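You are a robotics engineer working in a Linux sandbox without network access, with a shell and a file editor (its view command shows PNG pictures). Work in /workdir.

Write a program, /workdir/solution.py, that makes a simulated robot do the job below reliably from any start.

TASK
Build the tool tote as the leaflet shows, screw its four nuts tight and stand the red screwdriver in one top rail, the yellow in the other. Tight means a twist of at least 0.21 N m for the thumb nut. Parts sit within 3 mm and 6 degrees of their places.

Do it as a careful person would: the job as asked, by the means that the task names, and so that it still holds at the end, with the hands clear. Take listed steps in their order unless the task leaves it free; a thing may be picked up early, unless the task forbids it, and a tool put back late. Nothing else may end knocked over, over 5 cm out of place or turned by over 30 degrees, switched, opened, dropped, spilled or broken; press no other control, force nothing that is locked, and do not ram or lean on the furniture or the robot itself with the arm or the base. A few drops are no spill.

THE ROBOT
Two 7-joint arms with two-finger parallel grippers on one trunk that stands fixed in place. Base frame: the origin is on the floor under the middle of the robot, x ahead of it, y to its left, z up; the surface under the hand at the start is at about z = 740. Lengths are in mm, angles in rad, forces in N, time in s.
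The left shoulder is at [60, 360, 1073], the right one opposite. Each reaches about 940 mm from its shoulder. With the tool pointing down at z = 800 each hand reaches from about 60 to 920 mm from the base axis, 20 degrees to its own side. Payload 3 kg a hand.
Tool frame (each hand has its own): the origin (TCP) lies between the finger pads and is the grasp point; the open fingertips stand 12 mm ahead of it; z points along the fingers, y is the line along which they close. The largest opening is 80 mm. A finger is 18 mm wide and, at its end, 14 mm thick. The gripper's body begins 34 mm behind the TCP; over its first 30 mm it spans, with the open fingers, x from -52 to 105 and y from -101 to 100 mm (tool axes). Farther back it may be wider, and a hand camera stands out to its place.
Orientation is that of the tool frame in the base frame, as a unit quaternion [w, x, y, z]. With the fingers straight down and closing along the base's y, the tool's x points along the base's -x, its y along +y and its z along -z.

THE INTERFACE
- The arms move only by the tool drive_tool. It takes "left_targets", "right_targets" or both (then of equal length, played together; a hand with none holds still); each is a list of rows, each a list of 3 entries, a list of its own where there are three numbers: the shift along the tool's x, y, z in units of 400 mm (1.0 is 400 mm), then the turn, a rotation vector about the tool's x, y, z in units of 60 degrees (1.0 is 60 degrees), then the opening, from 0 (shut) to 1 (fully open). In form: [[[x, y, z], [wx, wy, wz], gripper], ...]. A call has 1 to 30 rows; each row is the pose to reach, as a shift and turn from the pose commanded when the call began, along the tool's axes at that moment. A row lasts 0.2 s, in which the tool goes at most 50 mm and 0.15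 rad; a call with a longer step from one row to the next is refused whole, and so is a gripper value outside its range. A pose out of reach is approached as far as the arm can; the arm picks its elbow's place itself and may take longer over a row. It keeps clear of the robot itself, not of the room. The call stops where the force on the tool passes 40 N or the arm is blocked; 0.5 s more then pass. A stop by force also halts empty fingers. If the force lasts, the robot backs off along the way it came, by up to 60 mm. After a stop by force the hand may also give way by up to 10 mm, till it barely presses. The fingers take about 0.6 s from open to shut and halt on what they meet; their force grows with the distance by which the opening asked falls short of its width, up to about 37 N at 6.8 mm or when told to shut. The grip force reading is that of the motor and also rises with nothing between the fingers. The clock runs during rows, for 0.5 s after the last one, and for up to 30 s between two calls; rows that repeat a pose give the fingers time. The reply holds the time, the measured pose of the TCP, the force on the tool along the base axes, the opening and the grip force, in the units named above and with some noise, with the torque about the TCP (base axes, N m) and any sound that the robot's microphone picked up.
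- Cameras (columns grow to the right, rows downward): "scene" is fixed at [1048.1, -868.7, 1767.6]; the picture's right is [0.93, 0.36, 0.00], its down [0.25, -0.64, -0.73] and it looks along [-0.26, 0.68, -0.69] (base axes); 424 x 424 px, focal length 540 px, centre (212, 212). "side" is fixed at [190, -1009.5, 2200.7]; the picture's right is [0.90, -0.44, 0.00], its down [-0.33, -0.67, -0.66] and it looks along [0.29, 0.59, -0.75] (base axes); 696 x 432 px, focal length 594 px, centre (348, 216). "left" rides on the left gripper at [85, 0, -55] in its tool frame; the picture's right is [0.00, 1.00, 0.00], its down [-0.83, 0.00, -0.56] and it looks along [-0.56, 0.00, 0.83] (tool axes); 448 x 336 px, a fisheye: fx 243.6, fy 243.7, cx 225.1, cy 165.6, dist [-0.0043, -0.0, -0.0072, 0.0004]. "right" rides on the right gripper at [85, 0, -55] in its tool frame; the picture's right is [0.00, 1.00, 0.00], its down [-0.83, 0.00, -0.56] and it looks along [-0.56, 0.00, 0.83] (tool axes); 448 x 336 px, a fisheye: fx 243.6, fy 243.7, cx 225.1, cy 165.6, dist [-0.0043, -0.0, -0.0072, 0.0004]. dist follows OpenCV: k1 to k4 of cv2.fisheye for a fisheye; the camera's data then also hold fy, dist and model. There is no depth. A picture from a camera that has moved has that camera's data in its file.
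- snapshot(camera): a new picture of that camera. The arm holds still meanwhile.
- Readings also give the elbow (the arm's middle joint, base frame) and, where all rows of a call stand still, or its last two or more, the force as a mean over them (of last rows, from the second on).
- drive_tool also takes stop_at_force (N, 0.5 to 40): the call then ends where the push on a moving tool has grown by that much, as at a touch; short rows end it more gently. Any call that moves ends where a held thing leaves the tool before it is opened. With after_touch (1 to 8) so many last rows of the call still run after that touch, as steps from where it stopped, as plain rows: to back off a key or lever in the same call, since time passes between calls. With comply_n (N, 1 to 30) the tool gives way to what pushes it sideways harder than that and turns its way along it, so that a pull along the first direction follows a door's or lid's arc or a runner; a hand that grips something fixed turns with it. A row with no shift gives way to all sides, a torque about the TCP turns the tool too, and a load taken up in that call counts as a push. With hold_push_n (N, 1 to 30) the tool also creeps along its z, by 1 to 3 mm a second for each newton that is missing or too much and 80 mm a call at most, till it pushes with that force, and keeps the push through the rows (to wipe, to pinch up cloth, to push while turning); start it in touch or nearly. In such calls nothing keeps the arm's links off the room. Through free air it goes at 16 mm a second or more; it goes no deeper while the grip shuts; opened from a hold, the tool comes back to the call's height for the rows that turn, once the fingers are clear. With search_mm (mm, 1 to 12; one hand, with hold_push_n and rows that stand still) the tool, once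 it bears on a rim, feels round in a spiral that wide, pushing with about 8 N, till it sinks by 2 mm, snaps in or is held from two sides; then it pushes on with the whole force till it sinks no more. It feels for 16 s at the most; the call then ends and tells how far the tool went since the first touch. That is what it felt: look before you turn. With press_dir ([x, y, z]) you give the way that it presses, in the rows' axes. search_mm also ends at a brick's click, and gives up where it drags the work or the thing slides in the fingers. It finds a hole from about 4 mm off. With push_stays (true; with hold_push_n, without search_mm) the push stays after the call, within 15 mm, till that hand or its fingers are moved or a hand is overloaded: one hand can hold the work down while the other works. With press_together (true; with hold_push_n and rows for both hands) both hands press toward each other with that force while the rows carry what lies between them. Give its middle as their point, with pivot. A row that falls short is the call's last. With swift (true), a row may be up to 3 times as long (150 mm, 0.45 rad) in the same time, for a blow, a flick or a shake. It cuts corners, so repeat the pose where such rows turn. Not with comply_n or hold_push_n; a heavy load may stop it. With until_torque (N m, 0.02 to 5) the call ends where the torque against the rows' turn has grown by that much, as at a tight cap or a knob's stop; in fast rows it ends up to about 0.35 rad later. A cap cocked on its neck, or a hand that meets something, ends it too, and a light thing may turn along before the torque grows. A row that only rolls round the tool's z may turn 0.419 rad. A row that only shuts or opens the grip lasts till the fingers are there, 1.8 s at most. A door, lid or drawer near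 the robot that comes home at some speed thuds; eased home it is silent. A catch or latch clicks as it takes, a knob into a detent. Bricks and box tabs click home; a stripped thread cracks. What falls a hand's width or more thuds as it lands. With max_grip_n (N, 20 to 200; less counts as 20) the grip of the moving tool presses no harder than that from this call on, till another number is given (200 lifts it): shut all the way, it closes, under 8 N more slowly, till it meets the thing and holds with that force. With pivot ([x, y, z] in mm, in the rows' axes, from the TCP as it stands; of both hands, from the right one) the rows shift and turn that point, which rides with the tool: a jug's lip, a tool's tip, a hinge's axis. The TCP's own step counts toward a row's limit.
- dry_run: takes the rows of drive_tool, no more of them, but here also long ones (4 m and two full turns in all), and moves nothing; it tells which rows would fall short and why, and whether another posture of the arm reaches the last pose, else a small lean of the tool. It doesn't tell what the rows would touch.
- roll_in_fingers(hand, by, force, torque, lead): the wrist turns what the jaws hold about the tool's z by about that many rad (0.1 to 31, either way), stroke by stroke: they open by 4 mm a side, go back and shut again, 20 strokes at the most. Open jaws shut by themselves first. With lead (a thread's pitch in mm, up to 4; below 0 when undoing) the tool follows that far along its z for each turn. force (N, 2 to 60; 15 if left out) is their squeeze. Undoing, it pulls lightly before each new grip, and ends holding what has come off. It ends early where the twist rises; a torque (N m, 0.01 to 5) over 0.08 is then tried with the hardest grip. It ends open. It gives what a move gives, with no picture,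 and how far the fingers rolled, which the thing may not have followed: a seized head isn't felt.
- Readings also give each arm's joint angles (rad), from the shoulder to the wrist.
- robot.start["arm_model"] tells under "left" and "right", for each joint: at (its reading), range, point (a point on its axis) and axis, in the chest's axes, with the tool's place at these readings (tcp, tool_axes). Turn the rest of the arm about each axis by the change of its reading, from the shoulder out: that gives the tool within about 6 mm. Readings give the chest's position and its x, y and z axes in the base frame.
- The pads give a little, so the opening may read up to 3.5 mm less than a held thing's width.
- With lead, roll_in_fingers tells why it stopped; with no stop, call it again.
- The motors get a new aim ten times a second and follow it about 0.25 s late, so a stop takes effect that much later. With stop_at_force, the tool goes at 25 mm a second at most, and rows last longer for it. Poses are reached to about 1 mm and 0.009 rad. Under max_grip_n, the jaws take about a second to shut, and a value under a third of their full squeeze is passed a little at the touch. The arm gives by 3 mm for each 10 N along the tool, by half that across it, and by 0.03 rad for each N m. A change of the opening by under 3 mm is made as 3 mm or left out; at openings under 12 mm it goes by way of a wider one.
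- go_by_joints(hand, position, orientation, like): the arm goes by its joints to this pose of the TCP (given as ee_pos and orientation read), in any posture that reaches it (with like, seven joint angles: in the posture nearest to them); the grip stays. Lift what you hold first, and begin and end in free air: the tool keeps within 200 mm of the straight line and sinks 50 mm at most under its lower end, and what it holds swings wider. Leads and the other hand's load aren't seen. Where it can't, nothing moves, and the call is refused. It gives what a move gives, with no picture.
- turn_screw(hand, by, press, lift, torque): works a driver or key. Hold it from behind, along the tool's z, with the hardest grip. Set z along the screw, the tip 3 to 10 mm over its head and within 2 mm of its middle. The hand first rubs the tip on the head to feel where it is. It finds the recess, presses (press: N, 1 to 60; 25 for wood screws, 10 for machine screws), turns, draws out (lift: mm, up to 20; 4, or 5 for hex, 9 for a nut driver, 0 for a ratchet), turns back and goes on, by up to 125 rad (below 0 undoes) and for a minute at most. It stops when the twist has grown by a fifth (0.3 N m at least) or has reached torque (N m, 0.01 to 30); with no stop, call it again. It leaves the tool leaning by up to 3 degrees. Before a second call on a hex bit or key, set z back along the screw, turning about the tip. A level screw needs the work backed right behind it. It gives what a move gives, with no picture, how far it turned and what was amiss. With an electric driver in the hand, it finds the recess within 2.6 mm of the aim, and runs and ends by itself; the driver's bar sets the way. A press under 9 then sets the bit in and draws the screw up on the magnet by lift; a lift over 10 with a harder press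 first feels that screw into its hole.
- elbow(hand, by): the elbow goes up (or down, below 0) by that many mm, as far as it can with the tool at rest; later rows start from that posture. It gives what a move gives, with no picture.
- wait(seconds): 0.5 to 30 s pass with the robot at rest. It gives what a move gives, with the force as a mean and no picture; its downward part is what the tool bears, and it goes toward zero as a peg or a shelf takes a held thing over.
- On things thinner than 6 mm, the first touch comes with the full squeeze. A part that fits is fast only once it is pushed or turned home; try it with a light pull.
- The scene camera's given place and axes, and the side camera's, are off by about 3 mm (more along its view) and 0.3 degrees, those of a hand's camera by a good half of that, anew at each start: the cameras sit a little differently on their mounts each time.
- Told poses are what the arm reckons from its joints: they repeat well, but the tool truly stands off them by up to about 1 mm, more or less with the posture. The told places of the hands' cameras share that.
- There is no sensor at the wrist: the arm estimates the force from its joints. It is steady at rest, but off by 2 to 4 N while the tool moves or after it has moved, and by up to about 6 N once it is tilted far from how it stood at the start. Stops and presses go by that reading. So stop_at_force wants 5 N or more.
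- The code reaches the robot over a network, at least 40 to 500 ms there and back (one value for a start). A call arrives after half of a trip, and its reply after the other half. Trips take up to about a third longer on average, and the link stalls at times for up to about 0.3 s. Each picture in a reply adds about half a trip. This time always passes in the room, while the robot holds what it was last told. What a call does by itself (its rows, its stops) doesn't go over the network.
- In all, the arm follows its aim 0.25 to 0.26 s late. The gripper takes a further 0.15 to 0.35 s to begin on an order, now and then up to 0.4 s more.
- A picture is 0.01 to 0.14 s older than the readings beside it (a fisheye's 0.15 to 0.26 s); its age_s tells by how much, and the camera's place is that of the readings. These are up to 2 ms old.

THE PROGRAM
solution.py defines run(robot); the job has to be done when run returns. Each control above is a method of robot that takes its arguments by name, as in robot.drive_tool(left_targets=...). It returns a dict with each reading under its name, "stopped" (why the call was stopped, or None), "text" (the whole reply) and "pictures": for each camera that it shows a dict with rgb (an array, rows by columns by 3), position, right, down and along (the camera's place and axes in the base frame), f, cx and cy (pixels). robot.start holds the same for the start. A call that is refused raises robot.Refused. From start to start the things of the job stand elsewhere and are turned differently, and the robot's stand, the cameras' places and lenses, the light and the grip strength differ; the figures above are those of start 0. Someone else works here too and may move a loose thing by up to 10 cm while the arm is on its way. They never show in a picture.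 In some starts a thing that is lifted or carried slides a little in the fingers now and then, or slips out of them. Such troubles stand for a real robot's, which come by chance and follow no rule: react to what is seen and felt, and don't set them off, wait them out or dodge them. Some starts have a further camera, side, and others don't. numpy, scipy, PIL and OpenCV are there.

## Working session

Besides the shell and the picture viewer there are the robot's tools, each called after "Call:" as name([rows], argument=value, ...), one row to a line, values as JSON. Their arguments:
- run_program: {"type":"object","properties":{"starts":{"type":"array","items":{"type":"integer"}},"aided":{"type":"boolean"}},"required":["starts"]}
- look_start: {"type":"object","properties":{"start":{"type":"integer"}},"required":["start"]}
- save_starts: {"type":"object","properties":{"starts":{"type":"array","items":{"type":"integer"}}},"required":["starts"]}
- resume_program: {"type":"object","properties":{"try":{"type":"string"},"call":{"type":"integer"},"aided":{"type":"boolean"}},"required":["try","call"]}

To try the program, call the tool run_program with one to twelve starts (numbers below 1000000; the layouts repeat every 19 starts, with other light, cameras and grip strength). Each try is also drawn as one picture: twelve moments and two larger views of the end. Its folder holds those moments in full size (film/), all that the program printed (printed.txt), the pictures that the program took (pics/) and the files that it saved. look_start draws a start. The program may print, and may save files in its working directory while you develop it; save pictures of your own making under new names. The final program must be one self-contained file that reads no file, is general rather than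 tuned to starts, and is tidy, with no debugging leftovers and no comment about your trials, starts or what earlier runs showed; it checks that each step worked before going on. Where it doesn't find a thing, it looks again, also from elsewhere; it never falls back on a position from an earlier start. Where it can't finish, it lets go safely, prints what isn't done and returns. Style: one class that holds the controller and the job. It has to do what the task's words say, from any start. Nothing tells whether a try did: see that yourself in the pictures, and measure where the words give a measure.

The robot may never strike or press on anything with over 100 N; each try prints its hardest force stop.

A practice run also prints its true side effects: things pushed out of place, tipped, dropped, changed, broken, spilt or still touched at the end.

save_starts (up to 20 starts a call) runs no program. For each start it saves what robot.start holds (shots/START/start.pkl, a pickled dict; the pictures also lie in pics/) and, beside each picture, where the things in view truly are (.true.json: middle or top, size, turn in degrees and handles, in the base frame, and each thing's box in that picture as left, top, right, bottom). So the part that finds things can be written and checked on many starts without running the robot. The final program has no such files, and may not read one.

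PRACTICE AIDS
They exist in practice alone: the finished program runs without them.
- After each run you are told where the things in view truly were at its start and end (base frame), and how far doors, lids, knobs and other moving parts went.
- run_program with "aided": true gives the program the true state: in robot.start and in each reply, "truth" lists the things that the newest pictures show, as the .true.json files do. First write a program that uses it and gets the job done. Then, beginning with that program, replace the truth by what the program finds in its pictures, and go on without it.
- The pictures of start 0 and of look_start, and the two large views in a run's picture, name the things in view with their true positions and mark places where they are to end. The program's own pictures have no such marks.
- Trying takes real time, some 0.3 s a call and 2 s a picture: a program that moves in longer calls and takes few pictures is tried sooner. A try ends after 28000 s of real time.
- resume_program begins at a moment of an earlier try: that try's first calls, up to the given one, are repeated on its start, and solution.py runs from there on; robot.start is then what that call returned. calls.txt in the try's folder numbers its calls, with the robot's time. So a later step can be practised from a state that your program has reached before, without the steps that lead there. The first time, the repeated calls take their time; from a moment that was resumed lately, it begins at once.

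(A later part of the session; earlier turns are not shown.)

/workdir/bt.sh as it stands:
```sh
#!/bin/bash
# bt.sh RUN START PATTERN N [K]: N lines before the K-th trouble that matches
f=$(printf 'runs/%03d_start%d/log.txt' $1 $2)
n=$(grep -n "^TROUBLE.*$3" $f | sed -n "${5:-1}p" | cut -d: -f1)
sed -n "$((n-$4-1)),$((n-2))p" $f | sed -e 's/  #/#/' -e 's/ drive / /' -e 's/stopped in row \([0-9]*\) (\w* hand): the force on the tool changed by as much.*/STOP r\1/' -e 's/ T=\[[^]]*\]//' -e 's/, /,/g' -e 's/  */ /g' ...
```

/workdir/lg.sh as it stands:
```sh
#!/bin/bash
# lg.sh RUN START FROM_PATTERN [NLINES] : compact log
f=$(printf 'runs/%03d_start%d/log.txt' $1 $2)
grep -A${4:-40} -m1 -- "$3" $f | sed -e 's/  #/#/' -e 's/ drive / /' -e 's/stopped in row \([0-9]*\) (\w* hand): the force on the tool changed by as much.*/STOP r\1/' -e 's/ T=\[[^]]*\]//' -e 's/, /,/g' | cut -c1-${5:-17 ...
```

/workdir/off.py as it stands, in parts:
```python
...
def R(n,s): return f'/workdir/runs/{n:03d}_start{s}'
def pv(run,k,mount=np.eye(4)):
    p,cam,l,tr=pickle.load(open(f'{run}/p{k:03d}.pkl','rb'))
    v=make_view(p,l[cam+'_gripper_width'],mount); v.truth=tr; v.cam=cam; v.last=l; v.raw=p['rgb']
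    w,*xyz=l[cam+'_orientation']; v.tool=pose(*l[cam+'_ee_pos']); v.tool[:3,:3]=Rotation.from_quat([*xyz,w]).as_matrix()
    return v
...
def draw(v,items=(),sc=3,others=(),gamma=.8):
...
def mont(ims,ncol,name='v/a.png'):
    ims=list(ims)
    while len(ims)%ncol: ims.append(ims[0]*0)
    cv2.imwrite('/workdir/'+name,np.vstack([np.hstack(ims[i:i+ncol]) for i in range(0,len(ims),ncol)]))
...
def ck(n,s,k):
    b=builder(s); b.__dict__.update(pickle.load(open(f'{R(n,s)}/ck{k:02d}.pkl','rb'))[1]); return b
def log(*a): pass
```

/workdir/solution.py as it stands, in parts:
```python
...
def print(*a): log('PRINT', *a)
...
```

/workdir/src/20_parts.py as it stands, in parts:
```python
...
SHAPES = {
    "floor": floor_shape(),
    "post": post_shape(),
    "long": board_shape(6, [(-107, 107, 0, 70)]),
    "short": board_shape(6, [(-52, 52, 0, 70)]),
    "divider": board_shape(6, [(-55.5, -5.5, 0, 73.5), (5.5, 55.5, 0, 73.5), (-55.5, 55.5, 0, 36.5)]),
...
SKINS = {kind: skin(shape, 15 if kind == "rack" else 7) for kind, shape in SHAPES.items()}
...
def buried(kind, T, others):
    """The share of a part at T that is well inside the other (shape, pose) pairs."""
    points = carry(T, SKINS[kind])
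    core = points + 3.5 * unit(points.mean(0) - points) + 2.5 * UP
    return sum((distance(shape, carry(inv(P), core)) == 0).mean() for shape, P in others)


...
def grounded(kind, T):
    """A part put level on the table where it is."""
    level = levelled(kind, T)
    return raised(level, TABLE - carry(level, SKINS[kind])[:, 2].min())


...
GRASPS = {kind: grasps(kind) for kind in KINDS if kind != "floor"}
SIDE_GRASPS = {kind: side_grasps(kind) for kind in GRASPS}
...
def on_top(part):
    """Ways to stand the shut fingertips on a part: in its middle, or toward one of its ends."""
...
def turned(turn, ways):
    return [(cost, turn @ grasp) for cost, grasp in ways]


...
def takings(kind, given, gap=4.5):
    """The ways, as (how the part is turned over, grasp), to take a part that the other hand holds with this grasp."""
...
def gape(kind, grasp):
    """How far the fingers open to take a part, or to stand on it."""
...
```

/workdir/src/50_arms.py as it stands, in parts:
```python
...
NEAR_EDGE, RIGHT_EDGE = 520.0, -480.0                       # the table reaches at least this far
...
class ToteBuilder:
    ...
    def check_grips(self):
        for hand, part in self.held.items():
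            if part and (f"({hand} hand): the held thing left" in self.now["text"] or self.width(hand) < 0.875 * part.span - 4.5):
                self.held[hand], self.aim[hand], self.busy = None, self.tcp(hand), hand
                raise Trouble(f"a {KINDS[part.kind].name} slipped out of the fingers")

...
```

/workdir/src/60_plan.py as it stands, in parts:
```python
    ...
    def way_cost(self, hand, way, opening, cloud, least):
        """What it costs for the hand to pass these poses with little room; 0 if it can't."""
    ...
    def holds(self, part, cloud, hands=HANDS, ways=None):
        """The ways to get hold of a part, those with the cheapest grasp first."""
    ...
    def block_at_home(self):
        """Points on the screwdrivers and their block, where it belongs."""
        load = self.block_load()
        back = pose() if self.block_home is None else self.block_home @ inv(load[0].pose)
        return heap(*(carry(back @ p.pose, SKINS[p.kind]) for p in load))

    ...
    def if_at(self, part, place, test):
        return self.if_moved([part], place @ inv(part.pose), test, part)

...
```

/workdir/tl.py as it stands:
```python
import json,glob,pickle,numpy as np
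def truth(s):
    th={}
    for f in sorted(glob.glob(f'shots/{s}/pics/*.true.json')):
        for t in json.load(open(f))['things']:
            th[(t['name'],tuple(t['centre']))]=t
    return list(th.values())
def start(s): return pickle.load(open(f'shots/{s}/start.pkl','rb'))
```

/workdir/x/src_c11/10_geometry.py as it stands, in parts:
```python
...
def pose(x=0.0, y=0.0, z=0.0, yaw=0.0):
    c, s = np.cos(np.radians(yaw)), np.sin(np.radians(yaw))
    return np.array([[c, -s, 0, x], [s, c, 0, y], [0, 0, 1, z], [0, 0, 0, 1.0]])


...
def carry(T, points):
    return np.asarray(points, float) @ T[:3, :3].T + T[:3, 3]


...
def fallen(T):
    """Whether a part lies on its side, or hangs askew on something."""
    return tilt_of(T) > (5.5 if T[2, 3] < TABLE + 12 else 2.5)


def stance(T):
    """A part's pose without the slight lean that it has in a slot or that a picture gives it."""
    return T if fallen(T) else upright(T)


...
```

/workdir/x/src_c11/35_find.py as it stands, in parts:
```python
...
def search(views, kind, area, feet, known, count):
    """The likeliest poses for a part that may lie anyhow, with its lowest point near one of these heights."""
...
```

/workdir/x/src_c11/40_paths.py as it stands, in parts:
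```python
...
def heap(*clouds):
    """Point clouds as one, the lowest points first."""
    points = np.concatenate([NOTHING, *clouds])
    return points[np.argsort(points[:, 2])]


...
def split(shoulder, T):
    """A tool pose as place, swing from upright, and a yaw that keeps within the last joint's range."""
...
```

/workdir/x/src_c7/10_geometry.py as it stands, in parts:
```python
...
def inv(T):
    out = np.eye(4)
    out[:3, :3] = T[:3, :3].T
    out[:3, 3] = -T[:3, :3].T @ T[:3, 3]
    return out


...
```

```bash
cd /workdir && sed -n '145,180p;212,322p' src/20_parts.py; cat dry.py | head -70
```

```text
def buried(kind, T, others):
    """The share of a part at T that is well inside the other (shape, pose) pairs."""
    points = carry(T, SKINS[kind])
    core = points + 3.5 * unit(points.mean(0) - points) + 2.5 * UP
    return sum((distance(shape, carry(inv(P), core)) == 0).mean() for shape, P in others)


def levelled(kind, T):
    """A part that lies askew, set level about its middle, with its lowest point where it is."""
    axis = max([*T[:3, :3].T, *-T[:3, :3].T], key=lambda a: a[2])
    turn = twist([0, 0, 0, *unit(np.cross(axis, UP)) * np.degrees(np.arccos(min(axis[2], 1)))])
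    level = middle_of(kind, T) @ turn @ inv(middle_of(kind, T)) @ T
    return raised(level, carry(T, SKINS[kind])[:, 2].min() - carry(level, SKINS[kind])[:, 2].min())


def grounded(kind, T):
    """A part put level on the table where it is."""
    level = levelled(kind, T)
    return raised(level, TABLE - carry(level, SKINS[kind])[:, 2].min())


def stood_up(kind, T):
    """A leaning board turned about its upper edge till it hangs straight down, as it does when it is pinched there."""
    points, normal = carry(T, SKINS[kind]), T[:3, 1] * np.sign(T[2, 1])
    pivot = pose(*points[points[:, 2] > points[:, 2].max() - 6].mean(0))
    return pivot @ twist([0, 0, 0, *unit(np.cross(UP, normal)) * np.degrees(np.arcsin(normal[2]))]) @ inv(pivot) @ T


def guises(part):
    """The poses that a fallen part can be taken for, in its own frame: either way up; as it lies, or set straight."""
    leaning = part.kind in BOARDS and 0.1 < abs(part.pose[2, 1]) < 0.85
    straight = stood_up(part.kind, part.pose) if leaning else levelled(part.kind, part.pose)
    poses = [part.pose] + [straight] * (tilt_between(part.pose, straight) > 3)
    return [inv(part.pose) @ T for P in poses for T in alike(part.kind, P)]


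def fingers(opening):
    return [box(-x, x, *sorted((side * (opening / 2 + inner), side * (opening / 2 + outer))), z0, z1)
            for x, inner, outer, z0, z1 in ((9, 0, 14, -6, 12), (10, 6, 21, -20, -6), (11, 8, 26, -34, -20))
            for side in (1, -1)]


def tip_depth(lean):
    """How far the fingertips reach below the TCP."""
    return 12 * np.cos(np.radians(lean)) + 9 * abs(np.sin(np.radians(lean)))


def fingertips(T, opening):
    """The height of the lowest corner of the fingers."""
    return T[2, 3] + 12 * T[2, 2] - 9 * abs(T[2, 0]) - (opening / 2 + 14) * abs(T[2, 1])


def pinched(T, opening, thick, points):
    """Whether the fingers at T would meet any of the points on their way from this opening to a part so thick."""
    x, y, z = carry(inv(T), points).T
    return ((np.abs(x) < 10) & (np.abs(y) > thick / 2) & (np.abs(y) < opening / 2) & (z > -20) & (z < 10)).any()


def hand_shape(opening):
    return solid(list(RIG.boxes) + fingers(opening), rounds=RIG.rounds)


def grasps(kind):
    """Ways to hold a part, as (cost, the tool's pose in the part's frame), the cheapest first."""
    holds = {"post": [(0, 66)], "long": [(-45, 62), (-60, 62)], "short": [(0, 62), (-20, 62), (-30, 62)],
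             "divider": [(-22, 65.5), (22, 65.5), (-33, 65.5)], "handle": [(-20, 140), (-45, 140), (45, 140)],
             "rail": [(-45, 15), (-60, 15), (60, 15)], "nut": [(0, NUT_GRIP)]}.get(kind, [(0, 113)])
    ways = list(itertools.product(enumerate(holds), range(-55, 56, 5)))
    if kind in ("long", "short"):                           # anywhere along the top, for one that stands against others
        ways += itertools.product([(5, (x, 62)) for x in range(0, -43, -6)], (0, 5, -5, 10, 15))
    tilts = (0, 2, -2, 4, -4, 6, -6, 8, -8) if kind == "handle" else (0,)
    found = []
    for ((rank, (x, z)), lean), tilt in itertools.product(ways, tilts):
        grasp = tool((x, 0, max(z, tip_depth(lean) + 3)), 0, lean)
        if distance(RIG, carry(inv(grasp), SKINS[kind])).min() > 3:
            cost = rank + abs(lean) / (5 if lean > 0 else 4) + abs(tilt)
            found += [(cost, twist([0, 0, 0, tilt, 0, 0]) @ pose(yaw=yaw) @ grasp)
                      for yaw in range(0, 360, min(KINDS[kind].turn, 180) or 15)]
    return sorted(found, key=lambda g: g[0])


def flat_span(kind):
    """What the fingers span of a board that lies flat: its height, or the bar over the handle board's window."""
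    return 19.0 if kind == "handle" else KINDS[kind].level


def side_grasps(kind):
    """Ways to hold a part that has fallen over, leaving room for the other hand to take it the right way."""
    if kind in BOARDS + ("rail",):
        places = {"long": (20, 45, 70, 90), "handle": (30, 0), "rail": (60, 30)}.get(kind, (38,))
        depth = -8.0 if kind == "rail" else KINDS[kind].width / 2 - 1.2
        middle = KINDS[kind].level - flat_span(kind) / 2
        flat = [(abs(lean) / 10, twist([0, 0, middle, roll, 0, 0]) @ tool((-x, 0, tip_depth(lean) - depth), 0, lean))
                for lean in (0, 15, -15, 30, -30) for x in places for roll in (90, -90)]
        by_end = [(1 + abs(lean - 90) / 20, tool(ends(kind)[1] + (8, 0, z), 0, lean))
                  for lean in range(45, 181, 15) for z in (12, 35, 58) if kind in BOARDS and (lean < 130 or z < 20)]
        return [(cost, pose(yaw=yaw) @ grasp @ pose(yaw=half))
                for cost, grasp in flat + by_end for yaw in (0, 180) for half in (0, 180)]
    heights = {"post": (22, 34, 10), "nut": ((NUT_HUB + NUT_H) / 2,)}.get(kind, (88, 63))
    leans = (150, 135, 165, 120, 180) if kind == "nut" else (90, 75, 105, 60, 120, 45, 135)
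    return [(rank / 2 + back / 5, pose(yaw=yaw) @ tool((0, 0, z), 0, side * lean) @ pose(z=-back))
            for rank, lean in enumerate(leans) for back in ((3, 9.5, 12.5) if kind == "nut" else (2.5, 8)) for z in heights
            for side in (1, -1) for yaw in range(0, 360, KINDS[kind].turn or 15)]


def span(kind, grasp):
    """How thick the part is between the fingers."""
    across = abs(grasp[2, 1]) > (0.87 if kind in BOARDS else 0.7)
    return flat_span(kind) if kind in BOARDS + ("rail",) and across else KINDS[kind].width


def squared(kind, grasp):
    """A grasp as it is once the pads have tilted the handle board to lie flat between them."""
    slight = kind == "handle" and abs(grasp[2, 1]) < 0.2
    return twist([0, 0, 0, -np.degrees(np.arcsin(slight * grasp[2, 1])) * np.sign(grasp[1, 1]), 0, 0]) @ grasp


GRASPS = {kind: grasps(kind) for kind in KINDS if kind != "floor"}
SIDE_GRASPS = {kind: side_grasps(kind) for kind in GRASPS}
UPRIGHT_ON_NUT = [(cost, grasp) for cost, grasp in GRASPS["nut"] if cost == 0]
AT_BOARD_END = [(lean / 10, pose(yaw=yaw) @ tool((-101, 0, 65), 0, lean)) for lean in (10, 20, 0) for yaw in (0, 180)]
FINGERTIP_DOWN = [(abs(lean) / 5, tool((0, 0, 1 + tip_depth(lean)), yaw, lean))
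                  for lean in range(-50, 51, 5) for yaw in range(0, 360, 20)]


def on_top(part):
    """Ways to stand the shut fingertips on a part: in its middle, or toward one of its ends."""
    T, size = stance(part.pose), np.ptp(SKINS[part.kind], axis=0)
    points, ways = carry(T, SKINS[part.kind]), []
    offsets = [0.3 * side * size[axis] * T[:2, axis] for axis in np.flatnonzero(size > (60 if fallen(T) else 100)) for side in (1, -1)]
    for offset in [np.zeros(2)] + offsets:
        spot = middle_of(part.kind, T)[:2, 3] + offset
        top = inv(T) @ pose(*spot, points[np.linalg.norm(points[:, :2] - spot, axis=1) < 21, 2].max(), yaw_of(T))
        ways += [(cost + offset.any(), top @ grasp) for cost, grasp in FINGERTIP_DOWN]
    if fallen(T):
        ways = [way for way in ways if distance(RIG, carry(inv(way[1]), SKINS[part.kind][::5])).min() > 5]
    return sorted(ways, key=lambda way: way[0])


def turned(turn, ways):
    return [(cost, turn @ grasp) for cost, grasp in ways]


def touches(part):
    """All the ways in which a hand can move a part that stands as it should."""
    return sorted(GRASPS[part.kind] + (on_top(part) if part.kind == "rail" else []), key=lambda way: way[0])

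# kinematic dry run of the planning on the offline worlds
from off import *
import off, traceback
off.log=lambda *a:None
class Dry(ToteBuilder):
    def tcp(s,h): return s.aim[h] if hasattr(s,'aim') else ToteBuilder.tcp(s,h)
    def drive(s,h,path,**o):
        for T in path:
            st,tu,*_=posture(s.shoulder[h],T)
            if st<0 or abs(tu)>161: s.notes.add(f'REACH {h} {st:.0f} {tu:.0f} {s.story[-1:]} {traceback.extract_stack()[-3].name} {traceback.extract_stack()[-4].name}')
        s.busy=h; s.rows+=len(path); s.calls+=1; s.aim[h]=path[-1]; return False
    def raise_elbow(s,h): pass
    def over(s,h,g): return 0
    def tighten(s,h,nut,first,swing): s.story.append(f'[{swing:.0f}]'); s.let_go(h); nut.fast=True; nut.seat[2,3]=RAIL_TOP
    def find_in_seat(s,v,kind,seat,hands=()): s.built.append(SimpleNamespace(kind=kind,seat=seat,fast=True)); return True
    def width(s,h): return s.w
    def take_hold(s,h,p,g): s.w=span(p.kind,g); ToteBuilder.take_hold(s,h,p,g)
    def look(s,h): return SimpleNamespace(by=h,hand=0,tool=0)
    def sight(s,*a): return True
    sight_held=sight
    def tote_in(s,*a): return s.floor
    def side_views(s,*a): return []
    def hand_at(s,h): return 0
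    def settle(s,h,T,*a): s.aim[h]=T
    def hand_over(s,h,pl): s.story.append('HANDOVER'); ToteBuilder.hand_over(s,h,pl)
    def lookout(s,h):
        T=ToteBuilder.lookout(s,h); s.story.append('NOLOOK' if T is None else '<%.0f>'%np.degrees(np.arcsin(abs(T[:2,1]@s.aim[OTHER[h]][:2,1])))); return T
    def pick(s,m):
        lean=np.degrees(np.arccos(-m.grasp[2,2])); s.story.append(f"{m.part.kind[:2]}{m.hand[0].upper()}{'>' if getattr(m,'place',pose())[2,3]<741 else ''}"+(f'/{lean:.0f}' if lean>1 else '')+(f'${m.cost:.0f}' if getattr(m,'cost',0)>4 else ''))
        ToteBuilder.pick(s,m)
    def slide(s,p,g):
        a=p.pose.copy(); m=s.slide0(p,g); s.story.append(f"slide-{p.kind[:2]}{s.busy[0].upper() if m else 0}{apart(a,p.pose):.0f}"); return m
    def slide0(s,p,g):
        try: return ToteBuilder.slide(s,p,g)
        except Trouble:
            T=levelled(p.kind,p.pose); p.pose=raised(T,TABLE-carry(T,SKINS[p.kind])[:,2].min()); return True
    def unused(s,p,*a):
        m=ToteBuilder.plan_slide(s,p,*a); s.story.append(f"slide-{p.kind[:2]}"+(f"{m.hand[0].upper()}{apart(m.place,p.pose):.0f}/{np.degrees(np.arccos(-m.grasp[2,2])):.0f}" if m else 'X')); return m
    def pull_block(s,m,k): s.story.append(f'PULL{m.shift[:2,3]@s.block_load()[0].pose[:2,0]:.0f}'); return ToteBuilder.pull_block(s,m,k)
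    def look_at_tote(s,h):
        ToteBuilder.look_at_tote(s,h); s.story.append(f'DRAG({s.floor[0,3]:.0f},{s.floor[1,3]:.0f},{yaw_of(s.floor):.0f}|{s.site_cost(s.floor):.0f})'); s.mid=s.things()
off.fit=lambda sh,T,*a,**k:(T,1,0)
def dry(n,w=None):
    b=Dry(Fake(start(n%19))); b.floor,b.loose,b.stands=w or pickle.load(open(f'x/w{n}.pkl','rb')); b.right_edge=min(b.right_edge,b.cloud()[:,1].min()); b.notes=set(); b.rows=b.calls=0; b.story=[]; b.mid=first=b.things(); t=time.time()
    try:
        for i in range(50):
            if not b.step() or time.time()-t>70: break
    except Trouble as e: b.story.append('TROUBLE '+str(e)); b.mid=b.things()
    except Exception: b.story.append(traceback.format_exc()[-600:])
    import re; st=re.sub(r'shL <\d+> shL <\d+> loL <\d+> loL <\d+> diL <\d+> diL <\d+> haL <\d+>','..',' '.join(b.story))
    print(n,st,*list(b.notes)[:2],f'[{b.rows*.2+b.calls:.0f}s cpu {time.time()-t:.0f}]',flush=True)
    return plot(b.mid,str(n),extra=[i for i in first if i[0] in('floor','post','nut','rail')])
if __name__=='__main__':
    for n in map(int,sys.argv[1:]): cv2.imwrite(f'v/d{n}.png',dry(n))
```

```bash
cd /workdir && cat > t2.py <<'E'
from off import *
from collections import Counter
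def why(s,k,n=28):
    self=ck(n,s,k); part=[p for p in self.loose if fallen(p.pose)][0]; t=time.time()
    ways0 = GRASPS[part.kind] + SIDE_GRASPS[part.kind]
    def good(p):
        return any(hold.cramp < 1.8 and ((inv(turn) @ hold.grasp)[2, 2] < -0.8 or any(takings(p.kind, inv(turn) @ hold.grasp)))
                   for turn in guises(p) for hold in self.holds(p, self.cloud(p), ways=turned(turn, ways0)))
    racks = [p.pose for p in self.stands if p.kind == "rack"]
    steps, axes = range(-300, 301, 25), racks[0][:2, :2]
    shifts = sorted(itertools.product(steps, repeat=2), key=lambda s: np.hypot(*s))[1:] @ axes.T
    ways=on_top(part)
    cloud, points, down = self.cloud(part), carry(part.pose, SKINS[part.kind])[:, :2], True
    bases = [p for p in self.stands + self.built if p.kind == "rack" or p.kind == "floor"]
    under = [(SHAPES[p.kind], self.floor if p.kind == "floor" else p.pose) for p in bases if down]
    beside, everything = (cKDTree(np.unique(heap(self.cloud(part, *but), self.block_at_home())[:, :2].round(), axis=0)) for but in (bases, []))
    points = np.unique((points / 6).round(), axis=0) * 6
    borne = (points + points.mean(0)) / 2
    starts = sorted(itertools.islice(self.holds(part, cloud, ways=ways), 60), key=lambda hold: hold.cost + hold.cramp)[:12]
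    end, sunk = grounded(part.kind, part.pose), buried(part.kind, part.pose, under)
    c=Counter(); lst=[]
    for shift in shifts:
        route = np.linspace((0, 0), shift, 9)
        if everything.query(points + shift)[0].min() < 6: c['occupied']+=1; continue
        if (borne + shift < (NEAR_EDGE, self.right_edge)).any(): c['edge']+=1; continue
        overlap = (beside.query(points + route[:, None], distance_upper_bound=6)[0] < 6).sum(1)
        if overlap.max() > overlap[0]: c['overlap']+=1; continue
        if any(buried(part.kind, pose(*step) @ part.pose, under) > sunk + 0.01 for step in route): c['buried']+=1; continue
        for hand, grasp, _, _ in starts:
            way = [pose(*step) @ stance(part.pose) @ grasp for step in route[:0:-2]]
            if self.way_cost(hand, way, gape(part.kind, grasp), cloud, self.margin):
                if self.if_at(part, pose(*shift) @ end, good): c['OK']+=1
                else: c['notgood']+=1; lst.append(shift.round())
                break
        else: c['noway']+=1
    print(s,k,part.kind,'ways',len(ways),'starts',len(starts),dict(c),lst[:6],'%.0f'%(time.time()-t))
for s,k in [(201,13),(201,27),(202,21),(203,15),(205,22),(208,23)]: why(s,k)
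E
timeout 400 python t2.py
```

```text
201 13 short ways 1868 starts 12 {'occupied': 320, 'notgood': 2, 'edge': 244, 'overlap': 58} [array([-24.,  -7.]), array([-31.,  17.])] 1
201 27 divider ways 1841 starts 12 {'occupied': 377, 'overlap': 120, 'notgood': 2, 'noway': 29, 'edge': 92, 'buried': 4} [array([103.,   3.]), array([127.,  10.])] 2
202 21 handle ways 1652 starts 12 {'occupied': 375, 'noway': 248, 'notgood': 1} [array([ -22., -148.])] 3
203 15 short ways 1862 starts 12 {'occupied': 380, 'edge': 176, 'overlap': 68} [] 1
205 22 handle ways 1656 starts 12 {'occupied': 408, 'notgood': 5, 'noway': 167, 'buried': 30, 'overlap': 2, 'edge': 12} [array([  5., -24.]), array([ 11., -49.]), array([-14., -54.]), array([ -9., -79.]), array([  -3., -103.])] 3
208 23 divider ways 1841 starts 12 {'occupied': 340, 'notgood': 5, 'edge': 210, 'overlap': 69} [array([-53.,  17.]), array([-57.,  42.]), array([-61.,  66.]), array([-65.,  91.]), array([-69., 116.])] 1
```

```bash
cd /workdir && grep -H "^TROUBLE.*slipped out" runs/*/log.txt | sed -e 's/runs\///' -e 's/\/log.txt:TROUBLE a//' -e 's/slipped out of the fingers//' -e 's/_drop_drive>//' -e 's/>drive>check_grips//' -e 's/^\(.\{12\}.*\) [_a-z]*build>step>/\1 /' | cut -c1-130
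```

```text
020_start39 corner post  put_in>bring_over>travel>drive>check_grip
020_start41 top rail  bring_floor>clear_way>put_aside>set_down>travel>drive>check_grip
020_start48 corner post  put_in>bring_over>travel>drive>check_grip
020_start48 top rail  bring_floor>clear_way>put_aside>pick>move>drive>check_grip
020_start54 corner post  put_in>bring_over>travel>drive>check_grip
021_start45 thumb nut  set_nut>bring_over>travel>drive>check_grip
021_start45 thumb nut  set_nut>bring_over>travel>drive>check_grip
021_start47 long board  put_in>bring_over>travel>drive>check_grip
021_start52 long board  put_in>bring_over>travel>drive>check_grip
021_start54 corner post  put_in>bring_over>travel>drive>check_grip
022_start39 corner post  put_in>bring_over>travel>drive>check_grip
022_start47 corner post  put_in>bring_over>pick>move>drive>check_grip
022_start47 thumb nut  put_aside>set_down>travel>drive>check_grip
022_start58 thumb nut  bring_floor>clear_way>put_aside>set_down>travel>drive>check_grip
022_start58 handle board  put_in>bring_over>travel>drive>check_grip
022_start60 corner post  bring_floor>clear_way>put_aside>set_down>travel>drive>check_grip
022_start60 corner post  put_in>bring_over>travel>drive>check_grip
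023_start16 corner post  put_in>bring_over>travel
023_start6 divider  put_in>bring_over>travel
024_start84 divider  put_in>bring_over>travel
024_start90 corner post  put_in>bring_over>travel
025_start100 short board  put_in>bring_over>travel
025_start101 top rail  put_in>bring_over>travel
025_start101 red screwdriver  put_in>bring_over>travel
025_start102 long board  put_in>bring_over>travel
025_start103 short board  put_in>line_up>settle>move
025_start104 thumb nut  bring_floor>clear_way>put_aside>set_down>travel
025_start104 handle board  put_in>bring_over>travel
025_start111 divider  put_in>bring_over>travel
025_start111 thumb nut  set_nut>bring_over>travel
025_start111 thumb nut  set_nut>bring_over>travel
025_start111 thumb nut  set_nut>bring_over>travel
026_start111 thumb nut  go_on_with>set_down>travel
028_start202 corner post  put_in>bring_over>pick>move
028_start206 divider  put_in>bring_over>pick>move
028_start208 corner post  put_in>lower>feel
028_start208 corner post  put_in>bring_over>pick>move
028_start208 corner post  put_in>bring_over>travel
028_start209 handle board  go_on_with>hand_over>travel
```

```bash
cd /workdir && ./bt.sh 28 204 "did not get" 14 1; echo; ./bt.sh 28 204 "did not get" 4 3; echo ------; ./lg.sh 28 206 "TROUBLE a divider slipped" 8; grep -n "seated divider" runs/028_start206/log.txt | cut -c1-120
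```

```text
#447 pic 139 left
#448 t=816.1 l [18] p=[620.2,43.8,919.0] F=[1.3,-0.9,0.1] w=79.7 g=0.1 
#449 pic 140 left
close long [(array([611., 37.,804.]),94,0.67),(array([611., 37.,805.]),91,0.64)]
== ck16 call 449 t=816.1 built 6 cpu 130
#450 t=822.1 l [20] p=[602.2,-33.9,933.7] F=[1.5,0.1,-0.1] w=79.7 g=0.0 
#451 t=823.3 l [3] p=[602.0,-34.3,900.9] F=[1.2,0.1,0.5] w=79.7 g=0.0 
#452 pic 141 left
sight long [-0.55 -0.09 0.84 -0.11 -0.08 -0.13] 0.92 [0.1 0.78 0.46 0.33 0.95 0.49]
#453 t=825.1 l [5] p=[607.1,-4.5,843.1] F=[0.8,-1.0,0.1] w=79.7 g=0.0 
#454 pic 142 left
sight long [-2.25 2.31 -1. 0.01 0.02 -0.2 ] 0.86 [0.14 0.68 0.38 0.17 0.8 0.41]
#455 t=826.1 l [1] p=[607.4,0.0,830.0] F=[0.6,0.2,0.7] w=79.7 g=0.1 
#456 t=829.1 l [12,np.int64(8)] p=[609.2,12.7,805.2] F=[0.4,-0.6,1.6] w=79.7 g=0.0 

TROUBLE the left arm did not get where it was sent _build>step><genexpr>>rescue>pick>take_hold>grip>_drop_drive>drive
#458 t=837.1 l [2] p=[605.2,-0.2,826.5] F=[0.9,1.0,-0.9] w=43.0 g=0.0 left hand out of reach,approached as far as the arm can: row 1 (row 1: the arm c
TROUBLE the left arm did not get where it was sent _build>take_stock>back_off>grip>_drop_drive>drive
#459 t=838.5 l [2] p=[605.2,-0.1,826.6] F=[0.9,1.1,-1.0] w=55.1 g=0.0 
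------
TROUBLE a divider slipped out of the fingers _build>step>put_in>bring_over>pick>move>_drop_drive>drive>check_grips
#578 t=1290.2 l [4] p=[644.1,314.2,835.7] F=[-0.8,0.3,-1.2] w=0.0 g=23.8 stopped in row 1 (left hand): the held thing left the tool; the commanded pose is now the measure
TROUBLE the left arm did not get where it was sent _build>take_stock>back_off>move>_drop_drive>drive
#579 t=1292.2 l [5] p=[643.7,314.2,895.3] F=[0.1,0.4,-1.9] w=0.0 g=23.8 
#580 t=1293.3 r [1] p=[429.5,-478.7,1050.8] F=[-1.2,-1.5,0.2] w=18.3 g=0.1 
#581 t=1297.2 l [14] p=[431.0,480.1,1049.3] F=[-0.1,-1.3,-1.3] w=0.0 g=24.3 
#582 t=1300.1 l [10] p=[651.3,520.3,974.3] F=[-0.1,-0.2,-1.8] w=80.0 g=0.0 
#583 pic 187 left
#584 t=1303.2 l [8] p=[651.8,349.8,974.2] F=[-0.7,-0.2,-1.0] w=80.0 g=0.1 
905:seated divider [ 1.35 -1.05  5.18  1.07  1.07  0.15] 0.33
906:seated divider [ 0.87 -2.    7.46  0.6   0.51 -0.27] 0.36
958:seated divider [-0.61 -0.05  1.15  0.04  0.26 -0.24] 0.66
998:seated divider [ 0.58 -0.3   0.92  0.03  0.03  0.51] 0.56
```

```bash
cd /workdir && grep -E "^ *#(45[5-9]|46[0-4]) " runs/028_start204/log.txt | cut -c1-620; grep -A3 -m1 "GIVING UP short" runs/028_start208/log.txt | cut -c1-200;  grep -n -E "^(close|again|board|TROUBLE|find short|rack fits)" runs/028_start208/log.txt | awk -F: '$1>0' | sed -n '/short board was dropped/,/GIVING UP long/p' | cut -c1-230 | grep -v "board divider\|board handle" | head -60
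```

```text
  #455 t=826.1 drive l [1] p=[607.4, 0.0, 830.0] F=[0.6, 0.2, 0.7] T=[-0.02, 0.12, -0.02] w=79.7 g=0.1 
  #456 t=829.1 drive l [12, np.int64(8)] p=[609.2, 12.7, 805.2] F=[0.4, -0.6, 1.6] T=[0.02, 0.13, 0.0] w=79.7 g=0.0 
  #457 t=834.9 drive l [2] p=[605.3, 6.0, 817.7] F=[-14.9, -0.5, 25.9] T=[0.04, -0.16, -1.11] w=30.8 g=37.8 
  #458 t=837.1 drive l [2] p=[605.2, -0.2, 826.5] F=[0.9, 1.0, -0.9] T=[-0.12, 0.19, -0.17] w=43.0 g=0.0  left hand out of reach, approached as far as the arm can: row 1 (row 1: the arm can't take that pose from this posture; short by 0.0 mm and 0.07 rad)
  #459 t=838.5 drive l [2] p=[605.2, -0.1, 826.6] F=[0.9, 1.1, -1.0] T=[-0.12, 0.19, -0.18] w=55.1 g=0.0 
  #460 t=840.1 drive l [5] p=[601.4, -14.1, 858.1] F=[2.0, 1.4, -0.2] T=[-0.06, 0.37, 0.12] w=55.1 g=0.0 
  #461 t=841.5 drive l [2] p=[601.3, -14.0, 858.1] F=[1.8, 1.2, 0.2] T=[-0.06, 0.34, 0.1] w=67.1 g=0.1 
  #462 t=843.0 drive l [5] p=[593.9, -40.7, 911.3] F=[1.0, -0.2, -1.2] T=[0.14, 0.07, 0.15] w=67.1 g=0.0 
  #463 t=843.9 drive r [1] p=[429.5, -478.9, 1050.7] F=[0.1, -3.0, -1.4] T=[0.44, -0.06, -0.08] w=79.9 g=0.1 
  #464 t=848.5 drive l [20] p=[428.6, 481.2, 1050.5] F=[1.2, -0.9, 0.8] T=[0.21, 0.22, 0.12] w=67.1 g=0.1 
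TROUBLE GIVING UP short
  #614 t=1207.0 drive l [1] p=[431.1, 479.0, 1049.6] F=[-0.6, -1.2, 1.1] T=[0.19, 0.09, 0.0] w=79.8 g=0.1 
  #615 t=1210.9 drive r [16] p=[430.0, -479.8, 1048.8] F=[-0.4, -0.4, -0.6] T=[0.2, 0.08, 0.11] w=79.8 g=0.0 
  #616 t=1213.5 drive l [10] p=[650.6, 519.3, 973.9] F=[-1.9, 1.1, -0.6] T=[-0.23, -0.13, 0.11] w=79.8 g=0.2 
741:TROUBLE a short board was dropped at row 2 of 16 _build>step>put_in>bring_over>travel>_drop_drive
780:rack fits [0.69, 0.69, 0.22]
782:board short 0.13
783:board short 0.18
784:board long 0.84
785:board long 0.83
829:rack fits [0.71, 0.71, 0.14]
831:board short 0.0
832:board short 0.09
833:board long 0.85
834:board long 0.83
878:rack fits [0.71, 0.71, 0.47]
880:board short 0.0
881:board short 0.35
882:board long 0.85
883:board long 0.8
891:TROUBLE not all parts can be found _build>take_stock>survey
892:TROUBLE GIVING UP short
932:rack fits [0.76, 0.76]
935:board long 0.84
936:board long 0.84
1022:TROUBLE a long board was dropped at row 5 of 21 _build>step>put_in>bring_over>travel>_drop_drive
1061:rack fits [0.54, 0.54]
1063:board long 0.19
1064:board long 0.0
1112:rack fits [0.45, 0.45]
1114:board long 0.27
1115:board long 0.0
1159:rack fits [0.45, 0.45, 0.29]
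1161:board long 0.27
1162:board long 0.0
1170:TROUBLE not all parts can be found _build>take_stock>survey
1171:TROUBLE GIVING UP long
```

```bash
cd /workdir && ls runs/028_start208/film | head -20; cat src/35_find.py | sed -n '/^def search/,$p'; sed -n '181,196p' src/20_parts.py
```

```text
00_0s.png
01_56s.png
02_134s.png
03_234s.png
04_365s.png
05_583s.png
06_820s.png
07_1067s.png
08_1342s.png
09_1668s.png
10_2105s.png
11_2523s.png
def search(views, kind, area, feet, known, count):
    """The likeliest poses for a part that may lie anyhow, with its lowest point near one of these heights."""
    radius = np.linalg.norm(np.ptp(SKINS[kind], axis=0)) / 2
    half = int((radius + 12) / CELL / 2) + 1
    xs, ys = (np.arange(lo - 2 * half * CELL, hi + 2 * half * CELL, CELL) for lo, hi in area)
    layers = int(min(max(feet) + 2 * radius, 168) / LAYER) + 2
    volume = edge_volume(views, xs, ys, layers, KINDS[kind].colour, known)
    windows = np.lib.stride_tricks.sliding_window_view(volume, np.array(volume.shape[2:]) - 2 * half, (2, 3))
    found, corner = [], 2 * CELL * half
    for T in attitudes(kind):
        spots = [carry(inv(T), points) for points in probes(kind, T)]
        Ts = np.array([pose(corner, corner, foot, yaw) @ T for yaw in np.arange(0, 360, 500 / radius) for foot in feet])
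        for P, *index in zip(Ts, *cells(spots, Ts)):
            if index[1].max() < layers:
                score = windows[tuple(index)].sum(0, dtype=np.int16)
                for _ in range(3):
                    a, b = divmod(int(score.argmax()), score.shape[1])
                    found.append((score[a, b], pose(2 * CELL * a, 2 * CELL * b) @ P, spots))
                    score[max(a - 8, 0):a + 9, max(b - 8, 0):b + 9] = 0
    found = [climb(volume, kind, spots, T) for _, T, spots in distinct(kind, found, 10 * count, 10)]
    return [pose(xs[0], ys[0], TABLE) @ T for _, T in distinct(kind, found, count, 7)]


def nearest_views(views, kind, T, count=3):
    """The nearest views that show most of a part at T."""
    points = carry(T, SKINS[kind][::len(SKINS[kind]) // 30 + 1])

    def shown(view):
        free = ~screened(view.hand, LENS, carry(inv(view.tool), points), 2)
        return (free & in_picture(view, pixels(view, carry(inv(view.pose), points)))).mean()

    return sorted([v for v in views if shown(v) > 0.5], key=lambda v: np.linalg.norm(v.pose[:3, 3] - T[:3, 3]))[:count]


def evidence(views, kind, T, others):
    """The share of a part's edges at T that show as novel ones, and the share of it that shows in its colour.

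    What the other (shape, pose) pairs hide is left out.
    """
    middle = SKINS[kind].mean(0)
    points, novel, coloured = carry(T, middle + 0.85 * (SKINS[kind][::3] - middle)), [0], [0]
    for view in views:
        pieces = edge_pixels(view, [(SHAPES[kind], T)], others)
        if not len(pieces):
            continue
        run = pieces[:, 1] - pieces[:, 0]
        angle = 2 * np.arctan2(run[:, 1], -run[:, 0])
        shown = sample(view.edges * view.novel[..., None], pieces.mean(1))
        novel += (shown[:, 0] * np.cos(angle) + shown[:, 1] * np.sin(angle) > 0.3).tolist()
        q = carry(inv(view.pose), points)
        free = in_picture(view, pixels(view, q))
        for shape, place, grow in screens_for(view, others):
            free &= ~screened(shape, inv(place)[:3, 3], carry(inv(place), q), grow + 2)
        coloured += tint(sample(view.rgb, pixels(view, q))[free] / view.white, KINDS[kind].colour).tolist()
    return np.mean(novel), np.mean(coloured)


def credit(views, kind, T, others, novelty):
    """From 0 to 1: how well a part at T has its colour, and this share of novel edges."""
    novel, coloured = evidence(views, kind, T, others)
    return min(1.0, novel / novelty) * (min(1.0, coloured / 0.3) if KINDS[kind].colour else 1.0)


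def attitudes(kind):
    """The ways in which a part can come to lie or lean, yaw apart: centred, with its lowest point at height 0."""
    most = 181 if len(alike(kind, pose())) == 1 else 91
    if kind in BOARDS + ("rail",):
        angles = [*itertools.product(range(0, most, 10), (0, 10, -10, 20, -20), [0])]
        angles += itertools.product(range(-60, 61, 10), [0], (40, 70, 90, 112)) if kind in BOARDS else \
            itertools.product([0], range(30, 91, 10), [0])
    else:
        angles = [(0, slope, 0) for slope in range(0, most, 30 if kind == "nut" else 10)]
    for roll, slope, spin in angles:
        T = twist([0, 0, 0, 0, slope, 0]) @ twist([0, 0, 0, roll, 0, 0]) @ twist([0, 0, 0, 0, spin, 0])
        points = carry(T, SKINS[kind])
        yield pose(*-(points.min(0) + points.max(0))[:2] / 2, -points[:, 2].min()) @ T


def turns(kind):
```

```bash
cd /workdir && grep -n " pic " runs/028_start208/log.txt | awk -F: '$1>741 && $1<782' | sed -n '1p;8p' ; grep -n " pic " runs/028_start208/log.txt | awk -F: '$1>1022 && $1<1062' | sed -n '1p;8p'; cat > t.py <<'E'
from off import *
import re
L=open(R(28,208)+'/log.txt').read().split('\n')
ims=[]
for a in (741,1022):
    ps=[int(re.search(r'pic (\d+)',l).group(1)) for l in L[a:a+40] if ' pic ' in l]
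    for k in (ps[1],ps[2],ps[6]): ims.append(draw(pv(R(28,208),k),sc=1.3))
mont(ims,3)
E
python t.py
```

```text
746:  #514 pic 160 left
760:  #528 pic 167 left
1027:  #702 pic 238 left
1041:  #716 pic 245 left
```

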